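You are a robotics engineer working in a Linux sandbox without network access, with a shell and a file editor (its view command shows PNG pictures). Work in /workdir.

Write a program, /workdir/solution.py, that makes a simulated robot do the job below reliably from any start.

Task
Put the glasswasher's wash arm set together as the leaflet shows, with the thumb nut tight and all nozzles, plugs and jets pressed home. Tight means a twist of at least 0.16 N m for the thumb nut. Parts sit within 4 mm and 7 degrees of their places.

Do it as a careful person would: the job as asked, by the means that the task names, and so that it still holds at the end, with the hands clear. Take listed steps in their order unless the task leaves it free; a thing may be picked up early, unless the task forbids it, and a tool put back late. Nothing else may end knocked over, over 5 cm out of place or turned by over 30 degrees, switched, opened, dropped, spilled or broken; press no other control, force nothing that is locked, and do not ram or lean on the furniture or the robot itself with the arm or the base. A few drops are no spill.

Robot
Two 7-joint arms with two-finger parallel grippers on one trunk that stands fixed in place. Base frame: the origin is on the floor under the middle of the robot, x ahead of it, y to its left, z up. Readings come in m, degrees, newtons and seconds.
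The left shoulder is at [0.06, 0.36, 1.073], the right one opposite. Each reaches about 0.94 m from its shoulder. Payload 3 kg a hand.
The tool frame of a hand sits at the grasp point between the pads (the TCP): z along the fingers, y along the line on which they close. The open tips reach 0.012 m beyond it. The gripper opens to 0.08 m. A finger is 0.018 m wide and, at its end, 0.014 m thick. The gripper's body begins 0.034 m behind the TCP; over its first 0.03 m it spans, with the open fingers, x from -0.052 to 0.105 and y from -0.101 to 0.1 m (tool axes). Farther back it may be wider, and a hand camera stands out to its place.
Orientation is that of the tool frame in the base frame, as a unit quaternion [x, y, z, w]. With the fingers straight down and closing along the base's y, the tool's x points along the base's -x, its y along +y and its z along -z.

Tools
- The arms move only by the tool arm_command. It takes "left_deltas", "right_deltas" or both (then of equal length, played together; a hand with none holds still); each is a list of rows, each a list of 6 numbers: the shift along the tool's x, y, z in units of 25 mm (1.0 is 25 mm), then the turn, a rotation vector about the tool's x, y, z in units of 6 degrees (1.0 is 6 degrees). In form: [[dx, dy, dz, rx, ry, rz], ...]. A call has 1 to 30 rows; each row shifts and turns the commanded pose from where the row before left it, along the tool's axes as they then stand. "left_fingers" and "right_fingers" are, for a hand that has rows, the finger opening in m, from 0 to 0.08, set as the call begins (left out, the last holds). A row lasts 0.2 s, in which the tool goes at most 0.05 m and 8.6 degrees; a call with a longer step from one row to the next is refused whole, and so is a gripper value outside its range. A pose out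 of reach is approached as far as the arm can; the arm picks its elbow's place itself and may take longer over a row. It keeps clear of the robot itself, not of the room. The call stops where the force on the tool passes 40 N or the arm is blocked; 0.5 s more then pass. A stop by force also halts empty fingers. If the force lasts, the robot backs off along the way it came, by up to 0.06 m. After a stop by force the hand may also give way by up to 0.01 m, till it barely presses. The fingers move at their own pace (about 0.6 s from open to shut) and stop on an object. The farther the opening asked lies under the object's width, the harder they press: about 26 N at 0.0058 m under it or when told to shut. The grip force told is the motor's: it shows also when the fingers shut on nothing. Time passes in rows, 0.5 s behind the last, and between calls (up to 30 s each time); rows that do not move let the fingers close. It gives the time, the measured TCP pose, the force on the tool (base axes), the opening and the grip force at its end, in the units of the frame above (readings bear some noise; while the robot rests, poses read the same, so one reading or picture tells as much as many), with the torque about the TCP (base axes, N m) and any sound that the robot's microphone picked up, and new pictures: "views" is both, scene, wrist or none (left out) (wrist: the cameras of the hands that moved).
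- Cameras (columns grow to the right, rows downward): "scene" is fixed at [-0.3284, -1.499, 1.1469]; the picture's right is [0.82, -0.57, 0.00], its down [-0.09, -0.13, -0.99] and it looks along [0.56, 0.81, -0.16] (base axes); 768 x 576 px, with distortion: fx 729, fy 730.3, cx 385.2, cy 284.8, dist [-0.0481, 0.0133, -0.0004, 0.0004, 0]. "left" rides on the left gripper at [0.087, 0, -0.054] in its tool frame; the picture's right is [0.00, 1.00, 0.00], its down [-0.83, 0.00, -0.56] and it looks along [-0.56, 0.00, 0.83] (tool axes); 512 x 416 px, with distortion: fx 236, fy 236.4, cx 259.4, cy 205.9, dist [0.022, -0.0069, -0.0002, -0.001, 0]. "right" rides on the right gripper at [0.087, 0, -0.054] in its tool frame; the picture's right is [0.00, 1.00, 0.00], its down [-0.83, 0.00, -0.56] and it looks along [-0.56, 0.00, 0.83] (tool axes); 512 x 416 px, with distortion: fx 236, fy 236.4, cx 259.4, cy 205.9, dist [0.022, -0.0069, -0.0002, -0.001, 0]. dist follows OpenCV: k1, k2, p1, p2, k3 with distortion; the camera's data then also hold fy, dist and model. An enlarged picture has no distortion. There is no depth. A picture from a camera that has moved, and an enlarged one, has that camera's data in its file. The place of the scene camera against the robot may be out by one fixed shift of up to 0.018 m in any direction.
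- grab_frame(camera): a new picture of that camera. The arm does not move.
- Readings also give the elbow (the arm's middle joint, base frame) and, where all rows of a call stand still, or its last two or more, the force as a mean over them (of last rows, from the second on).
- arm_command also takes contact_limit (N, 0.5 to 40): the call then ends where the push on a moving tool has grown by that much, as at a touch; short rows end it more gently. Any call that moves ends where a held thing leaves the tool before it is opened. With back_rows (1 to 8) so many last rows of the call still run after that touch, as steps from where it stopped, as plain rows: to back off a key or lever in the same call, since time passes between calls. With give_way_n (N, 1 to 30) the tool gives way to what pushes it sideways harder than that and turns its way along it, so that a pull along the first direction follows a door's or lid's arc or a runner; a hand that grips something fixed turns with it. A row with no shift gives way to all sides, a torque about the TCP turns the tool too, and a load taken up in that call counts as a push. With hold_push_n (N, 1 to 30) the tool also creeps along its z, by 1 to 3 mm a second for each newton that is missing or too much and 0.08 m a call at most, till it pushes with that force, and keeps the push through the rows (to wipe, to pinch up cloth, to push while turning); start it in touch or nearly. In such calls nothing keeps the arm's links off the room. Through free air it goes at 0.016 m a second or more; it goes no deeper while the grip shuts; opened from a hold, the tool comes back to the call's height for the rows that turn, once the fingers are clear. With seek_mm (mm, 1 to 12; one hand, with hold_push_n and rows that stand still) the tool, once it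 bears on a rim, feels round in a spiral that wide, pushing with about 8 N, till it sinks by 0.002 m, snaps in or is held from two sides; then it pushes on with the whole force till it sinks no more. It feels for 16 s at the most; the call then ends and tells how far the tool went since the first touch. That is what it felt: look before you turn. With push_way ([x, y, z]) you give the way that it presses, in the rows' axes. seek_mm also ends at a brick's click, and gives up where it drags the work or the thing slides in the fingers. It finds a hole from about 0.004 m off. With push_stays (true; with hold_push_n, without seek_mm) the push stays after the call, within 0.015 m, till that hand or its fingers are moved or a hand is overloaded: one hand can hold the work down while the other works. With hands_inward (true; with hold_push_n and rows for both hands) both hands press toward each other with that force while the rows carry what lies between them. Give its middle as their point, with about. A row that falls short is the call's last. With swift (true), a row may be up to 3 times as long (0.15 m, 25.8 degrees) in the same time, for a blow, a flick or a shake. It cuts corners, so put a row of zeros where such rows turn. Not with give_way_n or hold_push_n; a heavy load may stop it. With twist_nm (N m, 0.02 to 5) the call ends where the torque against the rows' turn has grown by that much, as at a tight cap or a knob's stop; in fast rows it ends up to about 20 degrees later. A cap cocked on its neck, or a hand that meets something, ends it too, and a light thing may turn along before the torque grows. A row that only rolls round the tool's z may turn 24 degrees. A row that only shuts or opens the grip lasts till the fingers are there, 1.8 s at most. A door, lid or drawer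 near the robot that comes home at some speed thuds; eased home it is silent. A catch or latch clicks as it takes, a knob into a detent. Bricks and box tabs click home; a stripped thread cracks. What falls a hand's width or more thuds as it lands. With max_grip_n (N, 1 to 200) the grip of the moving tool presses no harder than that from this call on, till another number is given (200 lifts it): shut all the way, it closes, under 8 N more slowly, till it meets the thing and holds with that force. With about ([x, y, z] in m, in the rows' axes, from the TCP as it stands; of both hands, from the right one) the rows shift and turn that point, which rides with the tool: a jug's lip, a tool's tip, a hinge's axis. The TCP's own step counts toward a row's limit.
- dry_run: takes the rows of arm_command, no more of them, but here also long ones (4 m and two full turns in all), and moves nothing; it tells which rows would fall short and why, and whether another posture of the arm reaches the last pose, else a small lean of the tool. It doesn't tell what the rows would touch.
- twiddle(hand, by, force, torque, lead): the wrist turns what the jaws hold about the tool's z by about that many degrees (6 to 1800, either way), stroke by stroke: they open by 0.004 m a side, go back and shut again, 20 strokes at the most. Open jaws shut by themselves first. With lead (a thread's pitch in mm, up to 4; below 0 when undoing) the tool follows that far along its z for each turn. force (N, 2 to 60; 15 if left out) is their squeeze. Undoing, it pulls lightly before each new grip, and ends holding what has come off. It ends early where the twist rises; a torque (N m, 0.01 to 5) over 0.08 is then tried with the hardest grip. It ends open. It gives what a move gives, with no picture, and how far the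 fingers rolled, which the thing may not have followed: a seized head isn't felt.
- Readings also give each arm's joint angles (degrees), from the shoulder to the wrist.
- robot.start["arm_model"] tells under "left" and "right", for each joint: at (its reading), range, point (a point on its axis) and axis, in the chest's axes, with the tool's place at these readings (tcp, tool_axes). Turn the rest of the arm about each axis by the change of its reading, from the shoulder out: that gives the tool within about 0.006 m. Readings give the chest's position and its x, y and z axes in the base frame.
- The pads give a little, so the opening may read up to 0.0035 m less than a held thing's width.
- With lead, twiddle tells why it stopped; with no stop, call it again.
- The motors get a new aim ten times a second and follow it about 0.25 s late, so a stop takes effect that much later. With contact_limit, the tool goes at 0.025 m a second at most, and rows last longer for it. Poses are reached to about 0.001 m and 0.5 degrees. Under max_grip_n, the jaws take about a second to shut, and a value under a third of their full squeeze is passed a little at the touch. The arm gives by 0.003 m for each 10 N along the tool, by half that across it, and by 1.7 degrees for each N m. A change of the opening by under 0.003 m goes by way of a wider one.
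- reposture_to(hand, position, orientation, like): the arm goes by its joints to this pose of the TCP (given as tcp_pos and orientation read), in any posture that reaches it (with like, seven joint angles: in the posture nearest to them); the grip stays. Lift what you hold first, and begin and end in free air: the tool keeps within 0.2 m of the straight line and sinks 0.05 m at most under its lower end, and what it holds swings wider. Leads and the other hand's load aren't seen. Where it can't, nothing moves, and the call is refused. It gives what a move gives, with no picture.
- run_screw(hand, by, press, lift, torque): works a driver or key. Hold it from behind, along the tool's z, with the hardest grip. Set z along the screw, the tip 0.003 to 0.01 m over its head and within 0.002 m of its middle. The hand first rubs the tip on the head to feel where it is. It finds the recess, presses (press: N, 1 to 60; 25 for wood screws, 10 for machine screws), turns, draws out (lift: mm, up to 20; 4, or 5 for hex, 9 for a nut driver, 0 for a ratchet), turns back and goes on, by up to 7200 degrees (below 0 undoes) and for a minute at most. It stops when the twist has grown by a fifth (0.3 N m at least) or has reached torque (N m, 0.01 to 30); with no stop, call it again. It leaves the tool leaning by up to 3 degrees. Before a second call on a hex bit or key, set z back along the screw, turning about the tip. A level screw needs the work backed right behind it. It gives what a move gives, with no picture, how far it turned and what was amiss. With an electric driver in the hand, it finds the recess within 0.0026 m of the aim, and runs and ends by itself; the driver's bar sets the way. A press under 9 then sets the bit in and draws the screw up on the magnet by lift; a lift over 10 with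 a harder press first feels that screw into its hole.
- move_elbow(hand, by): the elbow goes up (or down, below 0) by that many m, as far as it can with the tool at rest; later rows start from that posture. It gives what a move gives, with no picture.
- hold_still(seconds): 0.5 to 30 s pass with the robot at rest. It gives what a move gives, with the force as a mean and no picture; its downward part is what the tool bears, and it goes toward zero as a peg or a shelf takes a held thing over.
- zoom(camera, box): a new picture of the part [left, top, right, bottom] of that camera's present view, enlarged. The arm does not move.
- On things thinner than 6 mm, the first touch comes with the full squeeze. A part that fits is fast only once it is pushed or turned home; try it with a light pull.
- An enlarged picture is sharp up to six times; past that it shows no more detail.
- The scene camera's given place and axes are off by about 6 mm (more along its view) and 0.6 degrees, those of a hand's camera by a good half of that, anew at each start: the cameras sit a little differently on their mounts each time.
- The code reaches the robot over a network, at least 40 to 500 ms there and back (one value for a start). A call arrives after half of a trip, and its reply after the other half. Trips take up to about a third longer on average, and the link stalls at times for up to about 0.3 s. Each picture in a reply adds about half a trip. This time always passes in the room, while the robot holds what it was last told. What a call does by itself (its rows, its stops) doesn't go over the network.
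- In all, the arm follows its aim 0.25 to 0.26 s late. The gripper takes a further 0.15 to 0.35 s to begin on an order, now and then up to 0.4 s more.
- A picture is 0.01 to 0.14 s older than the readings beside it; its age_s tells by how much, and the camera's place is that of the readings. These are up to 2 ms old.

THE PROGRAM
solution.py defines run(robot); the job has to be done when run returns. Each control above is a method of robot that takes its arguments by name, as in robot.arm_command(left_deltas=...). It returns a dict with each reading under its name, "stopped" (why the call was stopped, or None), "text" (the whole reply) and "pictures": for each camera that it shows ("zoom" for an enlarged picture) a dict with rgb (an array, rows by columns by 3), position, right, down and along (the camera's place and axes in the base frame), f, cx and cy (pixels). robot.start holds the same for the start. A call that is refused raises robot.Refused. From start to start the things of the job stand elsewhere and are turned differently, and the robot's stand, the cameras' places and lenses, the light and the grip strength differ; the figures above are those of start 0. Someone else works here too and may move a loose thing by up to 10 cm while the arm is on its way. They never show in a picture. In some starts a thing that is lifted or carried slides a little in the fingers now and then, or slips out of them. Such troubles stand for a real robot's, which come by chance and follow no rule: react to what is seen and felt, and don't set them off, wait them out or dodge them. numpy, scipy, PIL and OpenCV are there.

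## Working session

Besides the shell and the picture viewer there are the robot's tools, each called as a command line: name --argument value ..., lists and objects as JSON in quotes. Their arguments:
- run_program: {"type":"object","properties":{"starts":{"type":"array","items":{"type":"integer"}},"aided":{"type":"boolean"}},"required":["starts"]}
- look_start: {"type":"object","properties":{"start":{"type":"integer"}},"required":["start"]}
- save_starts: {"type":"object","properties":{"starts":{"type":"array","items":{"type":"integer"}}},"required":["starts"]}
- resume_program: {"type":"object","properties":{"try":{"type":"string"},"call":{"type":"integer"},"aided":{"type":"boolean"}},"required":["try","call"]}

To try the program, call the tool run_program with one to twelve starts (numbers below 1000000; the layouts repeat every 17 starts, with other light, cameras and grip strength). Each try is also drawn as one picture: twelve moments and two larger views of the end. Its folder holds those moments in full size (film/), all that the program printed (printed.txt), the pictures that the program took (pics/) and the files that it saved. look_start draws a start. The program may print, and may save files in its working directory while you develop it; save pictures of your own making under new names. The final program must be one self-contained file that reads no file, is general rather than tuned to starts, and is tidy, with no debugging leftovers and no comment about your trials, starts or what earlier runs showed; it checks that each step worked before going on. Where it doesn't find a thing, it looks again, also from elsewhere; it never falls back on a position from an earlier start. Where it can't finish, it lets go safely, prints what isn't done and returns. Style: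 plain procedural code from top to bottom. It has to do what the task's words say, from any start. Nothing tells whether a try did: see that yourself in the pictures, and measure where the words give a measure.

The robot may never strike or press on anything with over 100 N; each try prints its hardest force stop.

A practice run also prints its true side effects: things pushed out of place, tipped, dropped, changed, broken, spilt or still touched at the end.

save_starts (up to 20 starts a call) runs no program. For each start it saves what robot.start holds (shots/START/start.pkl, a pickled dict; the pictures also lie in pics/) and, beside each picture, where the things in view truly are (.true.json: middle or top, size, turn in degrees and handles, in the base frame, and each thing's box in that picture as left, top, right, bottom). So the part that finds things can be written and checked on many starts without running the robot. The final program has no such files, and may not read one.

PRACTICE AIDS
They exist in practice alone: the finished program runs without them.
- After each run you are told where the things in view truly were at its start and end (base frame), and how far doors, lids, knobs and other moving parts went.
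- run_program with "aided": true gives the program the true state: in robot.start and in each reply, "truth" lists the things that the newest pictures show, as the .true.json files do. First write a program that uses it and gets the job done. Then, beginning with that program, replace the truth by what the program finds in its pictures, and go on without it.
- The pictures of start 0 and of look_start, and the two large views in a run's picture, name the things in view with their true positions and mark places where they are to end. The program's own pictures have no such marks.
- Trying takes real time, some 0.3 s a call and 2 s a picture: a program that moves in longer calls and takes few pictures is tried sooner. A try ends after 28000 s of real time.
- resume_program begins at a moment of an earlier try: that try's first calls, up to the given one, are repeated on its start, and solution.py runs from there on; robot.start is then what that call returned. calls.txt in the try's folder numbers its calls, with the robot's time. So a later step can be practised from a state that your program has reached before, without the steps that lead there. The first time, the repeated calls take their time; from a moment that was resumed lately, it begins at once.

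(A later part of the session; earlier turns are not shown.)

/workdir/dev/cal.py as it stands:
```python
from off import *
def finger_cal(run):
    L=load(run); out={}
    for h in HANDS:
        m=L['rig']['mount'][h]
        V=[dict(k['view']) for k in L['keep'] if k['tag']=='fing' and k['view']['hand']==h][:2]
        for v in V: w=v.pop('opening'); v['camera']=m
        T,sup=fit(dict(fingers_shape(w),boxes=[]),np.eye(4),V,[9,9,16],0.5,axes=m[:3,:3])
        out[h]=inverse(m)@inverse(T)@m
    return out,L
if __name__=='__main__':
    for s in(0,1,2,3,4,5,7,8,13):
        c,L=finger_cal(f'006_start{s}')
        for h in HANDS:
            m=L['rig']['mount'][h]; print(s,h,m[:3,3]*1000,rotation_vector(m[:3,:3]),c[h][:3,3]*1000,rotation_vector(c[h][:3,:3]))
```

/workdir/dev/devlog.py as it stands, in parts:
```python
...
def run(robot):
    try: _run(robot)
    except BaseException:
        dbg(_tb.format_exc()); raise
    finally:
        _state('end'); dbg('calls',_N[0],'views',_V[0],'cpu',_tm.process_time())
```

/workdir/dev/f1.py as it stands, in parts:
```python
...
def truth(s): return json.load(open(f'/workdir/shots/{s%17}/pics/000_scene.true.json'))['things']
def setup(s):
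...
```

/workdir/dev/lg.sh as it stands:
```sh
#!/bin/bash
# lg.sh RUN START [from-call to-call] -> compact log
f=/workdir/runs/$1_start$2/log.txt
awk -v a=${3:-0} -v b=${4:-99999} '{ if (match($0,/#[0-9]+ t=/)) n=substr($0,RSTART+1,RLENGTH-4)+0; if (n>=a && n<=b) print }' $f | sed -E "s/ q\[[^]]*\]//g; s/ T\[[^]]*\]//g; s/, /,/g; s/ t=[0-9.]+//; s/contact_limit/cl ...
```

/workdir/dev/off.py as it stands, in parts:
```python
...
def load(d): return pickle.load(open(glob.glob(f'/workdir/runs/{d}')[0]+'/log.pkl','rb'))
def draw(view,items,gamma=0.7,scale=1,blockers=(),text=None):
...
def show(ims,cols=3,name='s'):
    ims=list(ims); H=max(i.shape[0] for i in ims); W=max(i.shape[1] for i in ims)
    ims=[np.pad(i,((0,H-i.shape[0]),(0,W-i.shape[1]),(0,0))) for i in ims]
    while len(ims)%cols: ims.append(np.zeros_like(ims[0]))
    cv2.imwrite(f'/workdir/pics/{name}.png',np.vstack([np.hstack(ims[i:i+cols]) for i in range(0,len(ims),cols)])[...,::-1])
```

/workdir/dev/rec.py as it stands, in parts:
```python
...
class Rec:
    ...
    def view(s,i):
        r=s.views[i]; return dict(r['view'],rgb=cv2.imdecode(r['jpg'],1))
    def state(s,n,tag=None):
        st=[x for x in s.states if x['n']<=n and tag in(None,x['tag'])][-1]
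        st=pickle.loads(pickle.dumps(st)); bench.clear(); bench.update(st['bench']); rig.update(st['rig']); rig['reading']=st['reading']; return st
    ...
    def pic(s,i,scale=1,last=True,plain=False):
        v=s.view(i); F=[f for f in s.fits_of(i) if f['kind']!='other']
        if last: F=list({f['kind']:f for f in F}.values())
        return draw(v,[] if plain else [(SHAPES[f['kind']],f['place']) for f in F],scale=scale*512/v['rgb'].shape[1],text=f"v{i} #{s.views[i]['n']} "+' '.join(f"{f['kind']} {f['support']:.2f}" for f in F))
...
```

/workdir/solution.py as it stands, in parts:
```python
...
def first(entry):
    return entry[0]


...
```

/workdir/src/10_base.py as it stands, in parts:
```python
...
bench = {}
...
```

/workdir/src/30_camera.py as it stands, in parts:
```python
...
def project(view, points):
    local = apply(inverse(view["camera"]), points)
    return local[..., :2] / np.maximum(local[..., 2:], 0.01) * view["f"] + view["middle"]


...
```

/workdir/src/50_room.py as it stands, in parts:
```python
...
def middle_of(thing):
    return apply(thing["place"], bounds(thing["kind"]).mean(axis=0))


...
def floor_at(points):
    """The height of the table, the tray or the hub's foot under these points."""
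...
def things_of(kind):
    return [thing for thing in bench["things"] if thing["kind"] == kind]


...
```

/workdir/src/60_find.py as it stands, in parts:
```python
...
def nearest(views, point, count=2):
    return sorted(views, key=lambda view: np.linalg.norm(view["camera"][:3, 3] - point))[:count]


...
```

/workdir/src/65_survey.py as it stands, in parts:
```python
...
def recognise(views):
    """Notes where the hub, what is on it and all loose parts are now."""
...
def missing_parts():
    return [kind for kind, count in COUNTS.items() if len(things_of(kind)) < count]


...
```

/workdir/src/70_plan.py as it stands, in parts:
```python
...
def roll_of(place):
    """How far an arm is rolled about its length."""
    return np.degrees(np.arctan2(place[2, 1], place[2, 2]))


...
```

```bash
cd /workdir && awk '/add_part plug/{c++} c==1' runs/010_start0/log.txt | grep -E "follow_arm|cl=|contact" | sed -E 's/ T\[.*//' | cut -c1-150 | head -20; cd dev; python3 - <<'EOF'
from rec import *
R=Rec('010',0)
ids=[f['ids'][0] for f in R.fits if f['kind']=='plug' and f['who']=='see_in_hand']
print(ids)
show([R.pic(i,.9) for i in ids[2:8]],3)
EOF
```

```text
  #592 t=1260.7  n=6 contact_limit=5 | r p[693.9, -205.6, 767.7] F[0.0, 0.2, 0.0]
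  fit follow_arm wash arm v[128] s=0.64 d[0.0, 0.0, 0.0] r[0.1, 0.2, 0.1] err[0.9, 1.0, 0.3]
   fit follow_arm wash arm v[129] s=0.87 d[0.1, 0.0, 0.0] r[0.0, 0.1, -0.2] err[1.0, 1.0, 0.3]
  #605 t=1278.9  n=14 contact_limit=3 | r p[724.3, -167.4, 819.7] F[0.3, 0.2, 1.6]
   fit follow_arm wash arm v[130] s=0.87 d[0.1, 0.1, 0.0] r[1.7, 1.9, 2.5] err[1.3, 0.7, -0.7]
   fit follow_arm wash arm v[131] s=0.78 d[0.2, 0.2, -0.0] r[-0.4, 0.1, -0.1] err[1.1, 0.3, 0.3]
  #614 t=1291.3  n=14 contact_limit=3 | r p[732.3, -161.9, 819.6] F[-0.6, 0.3, 0.8]
   fit follow_arm wash arm v[132] s=0.85 d[0.1, 0.1, 0.1] r[1.8, 2.0, 0.1] err[0.3, 0.7, -0.6]
   fit follow_arm wash arm v[133] s=0.84 d[0.1, 0.1, 0.0] r[-0.3, 0.0, -0.6] err[0.9, 0.2, 0.3]
  #623 t=1303.9  n=14 contact_limit=3 | r p[729.0, -167.0, 819.0] F[0.0, -0.6, 1.1]
   fit follow_arm wash arm v[134] s=0.83 d[0.1, 0.1, 0.1] r[1.6, 1.9, -0.2] err[0.4, 0.8, -0.6]
   fit follow_arm wash arm v[135] s=0.84 d[0.1, 0.2, 0.0] r[-0.3, 0.1, 0.1] err[1.0, 0.2, 0.3]
  #632 t=1316.8  n=14 contact_limit=3 | r p[727.7, -164.3, 817.7] F[1.5, -1.7, 0.7]
   fit follow_arm wash arm v[136] s=0.91 d[0.1, 0.1, 0.0] r[1.2, 1.6, 0.2] err[1.2, 0.8, -0.7]
  #635 t=1321.8  n=3 contact_limit=6 | r p[726.3, -165.3, 810.2] F[2.2, -3.3, 0.9]
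[127, 128, 129, 130, 131, 132, 133, 134, 135, 136, 138, 139, 140, 141]
```

View /workdir/pics/s.png

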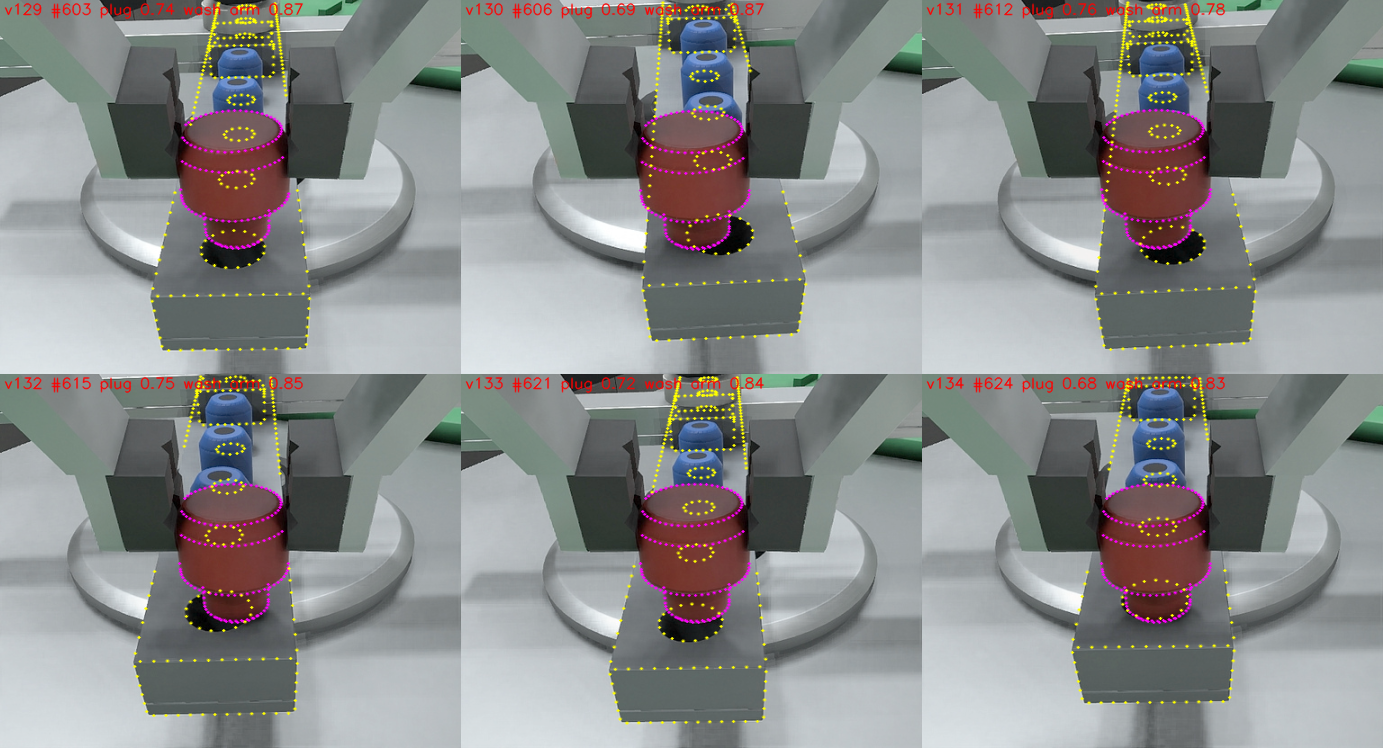

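```bash
cd /workdir
ls -l --time-style=full-iso runs/006_start*/solution.py runs/006_start*/log.txt | cut -c35-120; free -m; cd dev; python3 - <<'EOF'
from rec import *
R=Rec('010',0)
show([R.pic(i,.8) for i in (32,42,53,72,74,79,84,92)],4)
EOF
```

```text
6-12-21 18:03:49.281596615 +0000 runs/006_start0/log.txt
6-12-21 18:02:30.380290405 +0000 runs/006_start0/solution.py
6-12-21 18:03:54.129596782 +0000 runs/006_start1/log.txt
6-12-21 18:02:32.464429927 +0000 runs/006_start1/solution.py
6-12-21 18:03:38.681596249 +0000 runs/006_start13/log.txt
6-12-21 18:02:31.087667043 +0000 runs/006_start13/solution.py
6-12-21 18:04:07.585597246 +0000 runs/006_start2/log.txt
6-12-21 18:02:59.092737837 +0000 runs/006_start2/solution.py
6-12-21 18:04:13.485597449 +0000 runs/006_start3/log.txt
6-12-21 18:03:04.869171424 +0000 runs/006_start3/solution.py
6-12-21 18:04:25.101597849 +0000 runs/006_start4/log.txt
6-12-21 18:03:04.888576130 +0000 runs/006_start4/solution.py
6-12-21 18:03:46.601596522 +0000 runs/006_start5/log.txt
6-12-21 18:02:29.040839813 +0000 runs/006_start5/solution.py
6-12-21 18:04:40.597598383 +0000 runs/006_start7/log.txt
6-12-21 18:03:34.010477004 +0000 runs/006_start7/solution.py
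6-12-21 18:04:02.349597065 +0000 runs/006_start8/log.txt
6-12-21 18:02:58.734825062 +0000 runs/006_start8/solution.py
               total        used        free      shared  buff/cache   available
Mem:            3987         259        3825          13          52        3727
Swap:              0           0           0
```

View /workdir/pics/s.png

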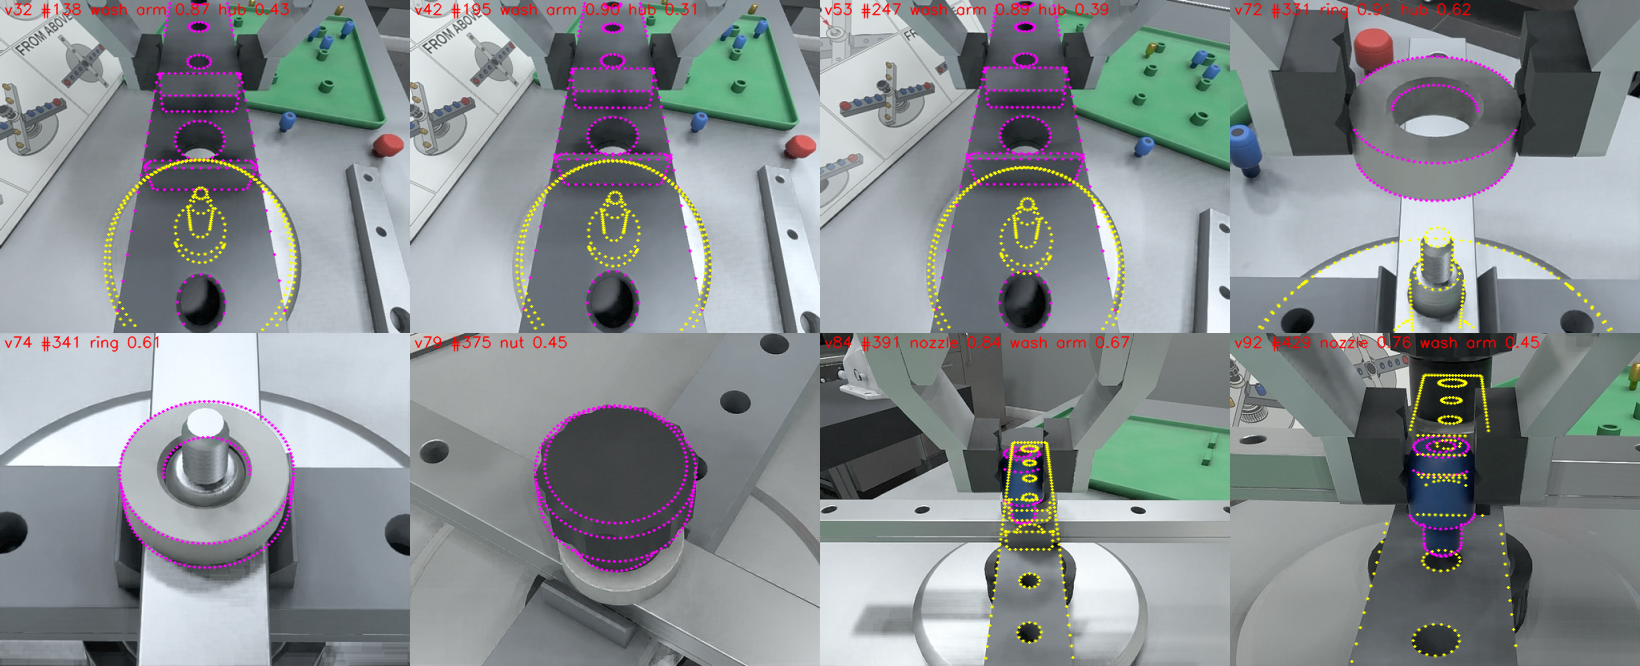

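```bash
cd /workdir/dev; python3 - <<'EOF'
from rec import *
R=Rec('010',0)
for n in (170,192,217,239):
    F=[f for f in R.fits if f['n']==n and f['kind'] in('rinse arm','hub','wash arm')]
    print(n,[(f['kind'][:3],f['ids'],(f['place'][:2,3]*1000).round().tolist(),round(f['support'],2)) for f in F if f['support']>.45])
st=R.state(170,'recognise'); ids=[i for i in R.views if 150<R.views[i]['n']<=170]; print(ids)
show([R.pic(i,.9,plain=True) for i in ids],4)
V=[R.view(i) for i in ids]
import cProfile,pstats
cProfile.run('recognise(V)','/tmp/p'); pstats.Stats('/tmp/p').sort_stats('cumtime').print_stats(16)
print(missing_parts())
EOF
```

```text
170 [('hub', [37], [661.0, -55.0], 0.76), ('rin', [37, 35], [522.0, -36.0], 0.64), ('rin', [37, 35], [520.0, -36.0], 0.63), ('rin', [37, 35], [525.0, -36.0], 0.53), ('rin', [34, 35], [815.0, 296.0], 0.48)]
192 [('hub', [41], [662.0, -55.0], 0.71), ('rin', [39, 41], [522.0, -37.0], 0.5), ('rin', [39, 41], [521.0, -37.0], 0.46), ('rin', [40, 41], [430.0, -542.0], 0.78)]
217 [('hub', [46], [661.0, -54.0], 0.74), ('rin', [44, 46], [522.0, -37.0], 0.53), ('rin', [44, 46], [520.0, -37.0], 0.58), ('rin', [44, 46], [526.0, -37.0], 0.48), ('rin', [45, 46], [593.0, -667.0], 0.77), ('rin', [45, 46], [593.0, -673.0], 0.46), ('rin', [43, 44], [603.0, 401.0], 0.69)]
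239 [('hub', [50], [662.0, -55.0], 0.76), ('rin', [50, 48], [522.0, -36.0], 0.6), ('rin', [50, 48], [522.0, -37.0], 0.61), ('rin', [50, 48], [525.0, -36.0], 0.54), ('rin', [49, 50], [433.0, -483.0], 0.61), ('rin', [49, 50], [428.0, -483.0], 0.45), ('rin', [50, 48], [519.0, -41.0], 0.49), ('rin', [49, 50], [431.0, -506.0], 0.78)]
[34, 35, 36, 37]
Mon Dec 21 21:30:41 2026    /tmp/p

         2601552 function calls (2600317 primitive calls) in 25.792 seconds

   Ordered by: cumulative time
   List reduced from 313 to 16 due to restriction <16>

   ncalls  tottime  percall  cumtime  percall filename:lineno(function)
        1    0.000    0.000   25.792   25.792 {built-in method builtins.exec}
        1    0.000    0.000   25.792   25.792 <string>:1(<module>)
        1    0.000    0.000   25.792   25.792 /workdir/src/65_survey.py:58(recognise)
        4    0.001    0.000   19.042    4.760 /workdir/src/60_find.py:209(find_large)
        5    0.366    0.073   15.855    3.171 /workdir/src/60_find.py:146(likely_spots)
      183   11.775    0.064   11.775    0.064 {matchTemplate}
        4    0.002    0.001    6.750    1.687 /workdir/src/60_find.py:120(find_small)
       28    0.022    0.001    5.703    0.204 /workdir/src/60_find.py:110(resting_poses)
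     1472    0.093    0.000    5.578    0.004 /workdir/src/60_find.py:97(lay_onto)
        5    0.301    0.060    3.388    0.678 /workdir/src/60_find.py:132(edges_from_above)
       34    0.002    0.000    2.981    0.088 /workdir/src/40_fit.py:172(fit)
    59306    2.606    0.000    2.606    0.000 {method 'reduce' of 'numpy.ufunc' objects}
     4765    0.226    0.000    2.210    0.000 /workdir/src/60_find.py:34(bodies_of)
     4405    0.216    0.000    1.756    0.000 /workdir/src/60_find.py:25(cover)
        6    0.000    0.000    1.745    0.291 /workdir/src/60_find.py:195(fit_arm)
       36    0.016    0.000    1.642    0.046 /workdir/src/60_find.py:55(hidden)


['ring']/workdir/src/60_find.py:45: RuntimeWarning: Mean of empty slice.
  return np.argwhere(mask).mean(axis=0)[::-1]
numpy/_core/_methods.py:136: RuntimeWarning: invalid value encountered in divide
  ret = um.true_divide(
/workdir/src/60_find.py:29: RuntimeWarning: invalid value encountered in cast
  corners = cv2.convexHull(np.round(project(view, body) * 16).astype(np.int32))
```

View /workdir/pics/s.png

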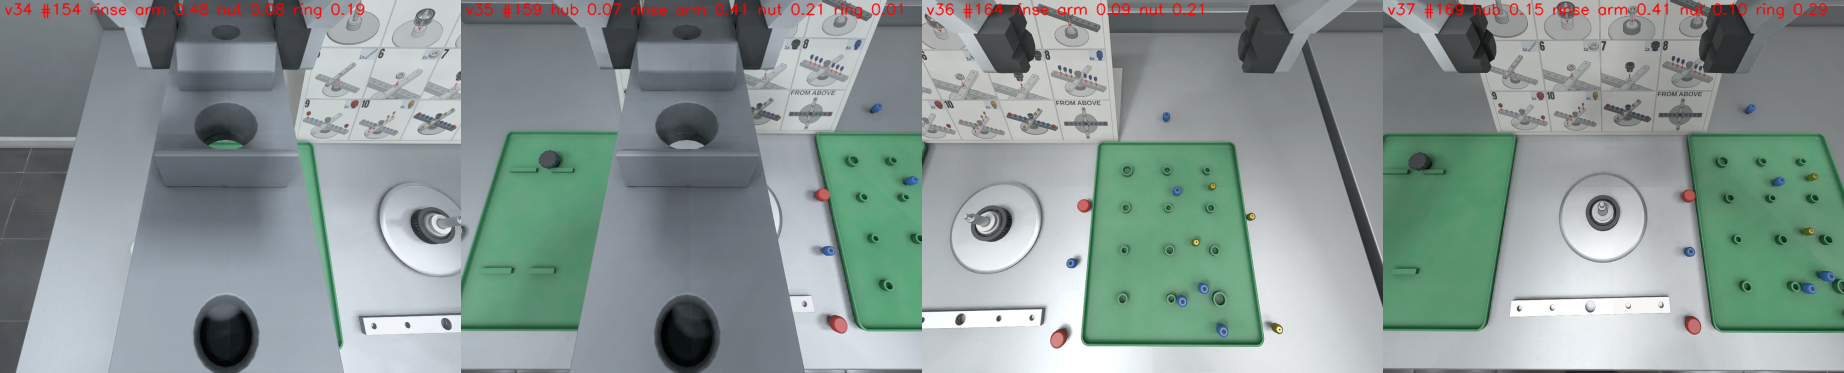

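```bash
cd /workdir/dev; grep -h -A3 dry_run ../runs/00*/log.txt | head -8 | cut -c1-400; python3 - <<'EOF'
from f1 import *
ims=[]
for s in (3,4,13):
    V=setup(s); b,r=pickle.load(open(f'bench{s}.pkl','rb')); bench.update(b)
    t=things_of('rinse arm')[0]; m=middle_of(t); print(s,m,roll_of(t['place']),t['place'][:3,0],[x for x in truth(s) if x['name']=='rinse arm'][0], floor_at(m), bench['station'][:3,3])
    v=nearest(V,m)[0]; px=project(v,m).astype(int); o=np.maximum(px-[170,150],0)
    v=dict(v,rgb=v['rgb'][o[1]:o[1]+300,o[0]:o[0]+340].astype('u1'),middle=v['middle']-o)
    ims.append(draw(v,[],gamma=1,scale=1.6))
show(ims,3)
import resource; print(resource.getrusage(0).ru_maxrss/1000)
EOF
```

```text
3 [0.535 0.199 0.753] -42.746189836882245 [-0.997  0.077  0.002] {'name': 'rinse arm', 'centre': [0.536, 0.2, 0.752], 'size': [0.244, 0.022, 0.014], 'yaw': -4.0, 'tilt': 40, 'foot_top_z': [0.74, 0.765], 'box': [151, 284, 221, 295]} 0.74 [0.605 0.049 0.74 ]
4 [0.518 0.248 0.756] -28.902116128988595 [ 0.998  0.059 -0.001] {'name': 'rinse arm', 'centre': [0.519, 0.247, 0.756], 'size': [0.244, 0.022, 0.014], 'yaw': -177.0, 'tilt': 32, 'foot_top_z': [0.744, 0.768], 'box': [263, 246, 352, 268]} 0.744 [ 0.556 -0.1    0.74 ]
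13 [0.358 0.283 0.753] 99.11349954958574 [0.005 1.    0.014] {'name': 'rinse arm', 'centre': [0.363, 0.284, 0.751], 'size': [0.244, 0.022, 0.014], 'yaw': 90.0, 'tilt': 90, 'foot_top_z': [0.74, 0.762], 'box': [232, 283, 266, 326]} 0.74 [0.555 0.05  0.74 ]
228.052
```

View /workdir/pics/s.png

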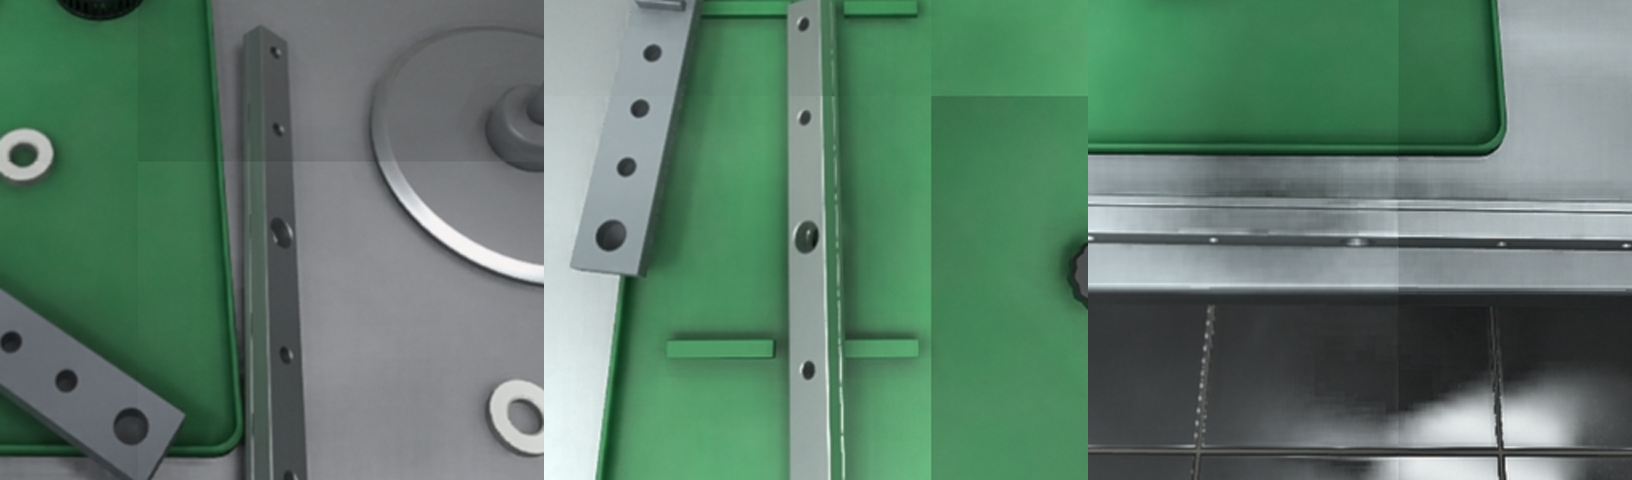

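```bash
cd /workdir; grep -rhi -m6 -E "fall short|falls short|all .*rows|posture|dry" runs/00[1-5]*/printed.txt runs/00[1-5]*/log.txt 2>/dev/null | cut -c1-420 | sort | uniq -c | sort -rn | head -12; grep -n dry_run dev/e*.py dev/xlib.py | cut -c1-220 | head
```

```text
(no output)
```

```bash
cd /workdir; ls -la . src dev; wc -l src/*
```

```text
.:
total 140
drwxr-xr-x  9 agent agent  4096 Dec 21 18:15 .
drwxr-xr-x 22 root  root   4096 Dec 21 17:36 ..
drwxr-xr-x  2 agent agent  4096 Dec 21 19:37 __pycache__
drwxr-xr-x  2 agent agent  4096 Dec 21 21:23 dev
-rw-r--r--  1 agent agent  1206 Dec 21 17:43 mosaic.py
drwxr-xr-x  2 agent agent  4096 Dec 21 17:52 pics
drwxr-xr-x 26 agent agent  4096 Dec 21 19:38 runs
drwxr-xr-x 19 agent agent  4096 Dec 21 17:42 shots
-rw-r--r--  1 agent agent 90736 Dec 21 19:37 solution.py
drwxr-xr-x  2 agent agent  4096 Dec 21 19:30 src
drwxr-xr-x  3 agent agent  4096 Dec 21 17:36 start0

dev:
total 1244
drwxr-xr-x 2 agent agent   4096 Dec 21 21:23 .
drwxr-xr-x 9 agent agent   4096 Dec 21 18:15 ..
-rw-r--r-- 1 agent agent 120042 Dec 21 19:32 bench0.pkl
-rw-r--r-- 1 agent agent 120042 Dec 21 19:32 bench1.pkl
-rw-r--r-- 1 agent agent 120042 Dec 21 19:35 bench13.pkl
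-rw-r--r-- 1 agent agent 120042 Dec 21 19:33 bench2.pkl
-rw-r--r-- 1 agent agent 120042 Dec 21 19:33 bench3.pkl
-rw-r--r-- 1 agent agent 120042 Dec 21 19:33 bench4.pkl
-rw-r--r-- 1 agent agent 120042 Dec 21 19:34 bench5.pkl
-rw-r--r-- 1 agent agent 120042 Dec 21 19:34 bench7.pkl
-rw-r--r-- 1 agent agent 120042 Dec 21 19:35 bench8.pkl
-rw-r--r-- 1 agent agent    855 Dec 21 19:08 c1.py
-rw-r--r-- 1 agent agent    664 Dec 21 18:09 cal.py
-rw-r--r-- 1 agent agent   2345 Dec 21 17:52 cal1.py
-rw-r--r-- 1 agent agent   2912 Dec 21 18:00 cal2.py
-rw-r--r-- 1 agent agent   1969 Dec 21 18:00 cal3.py
-rw-r--r-- 1 agent agent   2103 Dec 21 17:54 design.py
-rw-r--r-- 1 agent agent   5280 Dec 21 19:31 devlog.py
-rw-r--r-- 1 agent agent   1131 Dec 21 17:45 e1.py
-rw-r--r-- 1 agent agent   1570 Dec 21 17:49 e2.py
-rw-r--r-- 1 agent agent   2849 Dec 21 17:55 e3.py
-rw-r--r-- 1 agent agent   1259 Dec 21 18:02 e4.py
-rw-r--r-- 1 agent agent   7293 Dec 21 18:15 e5.py
-rw-r--r-- 1 agent agent   7239 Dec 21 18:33 e6.py
-rw-r--r-- 1 agent agent   6515 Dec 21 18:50 e7.py
-rw-r--r-- 1 agent agent   2026 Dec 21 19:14 f1.py
-rw-r--r-- 1 agent agent    619 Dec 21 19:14 f2.py
-rw-r--r-- 1 agent agent   3778 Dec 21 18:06 fing.py
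-rw-r--r-- 1 agent agent    604 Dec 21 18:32 kv.py
-rwxr-xr-x 1 agent agent    485 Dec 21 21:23 lg.sh
-rw-r--r-- 1 agent agent    361 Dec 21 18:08 m1.py
-rw-r--r-- 1 agent agent   2012 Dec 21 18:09 m2.py
-rw-r--r-- 1 agent agent   1758 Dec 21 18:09 m3.py
-rw-r--r-- 1 agent agent   1630 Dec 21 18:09 m4.py
-rwxr-xr-x 1 agent agent    201 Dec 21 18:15 mk.sh
-rw-r--r-- 1 agent agent   1407 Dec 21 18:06 off.py
-rw-r--r-- 1 agent agent    313 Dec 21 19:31 p1.py
-rw-r--r-- 1 agent agent   2235 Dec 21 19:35 p2.py
-rw-r--r-- 1 agent agent    721 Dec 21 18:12 r1.py
-rw-r--r-- 1 agent agent   1594 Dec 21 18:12 r2.py
-rw-r--r-- 1 agent agent    748 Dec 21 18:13 r3.py
-rw-r--r-- 1 agent agent   1664 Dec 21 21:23 rec.py
-rw-r--r-- 1 agent agent    491 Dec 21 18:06 seg.pkl
-rw-r--r-- 1 agent agent   1053 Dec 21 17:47 sheet.py
-rw-r--r-- 1 agent agent    510 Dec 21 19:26 t.py
-rw-r--r-- 1 agent agent   2896 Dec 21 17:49 xlib.py

src:
total 116
drwxr-xr-x 2 agent agent  4096 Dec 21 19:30 .
drwxr-xr-x 9 agent agent  4096 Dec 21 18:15 ..
-rw-r--r-- 1 agent agent  2300 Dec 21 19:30 10_base.py
-rw-r--r-- 1 agent agent  4331 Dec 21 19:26 20_motion.py
-rw-r--r-- 1 agent agent  4883 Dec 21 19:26 30_camera.py
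-rw-r--r-- 1 agent agent  4878 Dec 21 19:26 35_shapes.py
-rw-r--r-- 1 agent agent  9578 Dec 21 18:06 40_fit.py
-rw-r--r-- 1 agent agent  9505 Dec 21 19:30 50_room.py
-rw-r--r-- 1 agent agent 10971 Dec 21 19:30 60_find.py
-rw-r--r-- 1 agent agent  7952 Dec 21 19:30 65_survey.py
-rw-r--r-- 1 agent agent 10653 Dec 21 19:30 70_plan.py
-rw-r--r-- 1 agent agent  9822 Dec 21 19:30 80_handle.py
-rw-r--r-- 1 agent agent 10583 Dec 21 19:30 85_mount.py
  100 src/10_base.py
  105 src/20_motion.py
   99 src/30_camera.py
   84 src/35_shapes.py
  181 src/40_fit.py
  214 src/50_room.py
  225 src/60_find.py
  161 src/65_survey.py
  201 src/70_plan.py
  191 src/80_handle.py
  244 src/85_mount.py
 1805 total
```

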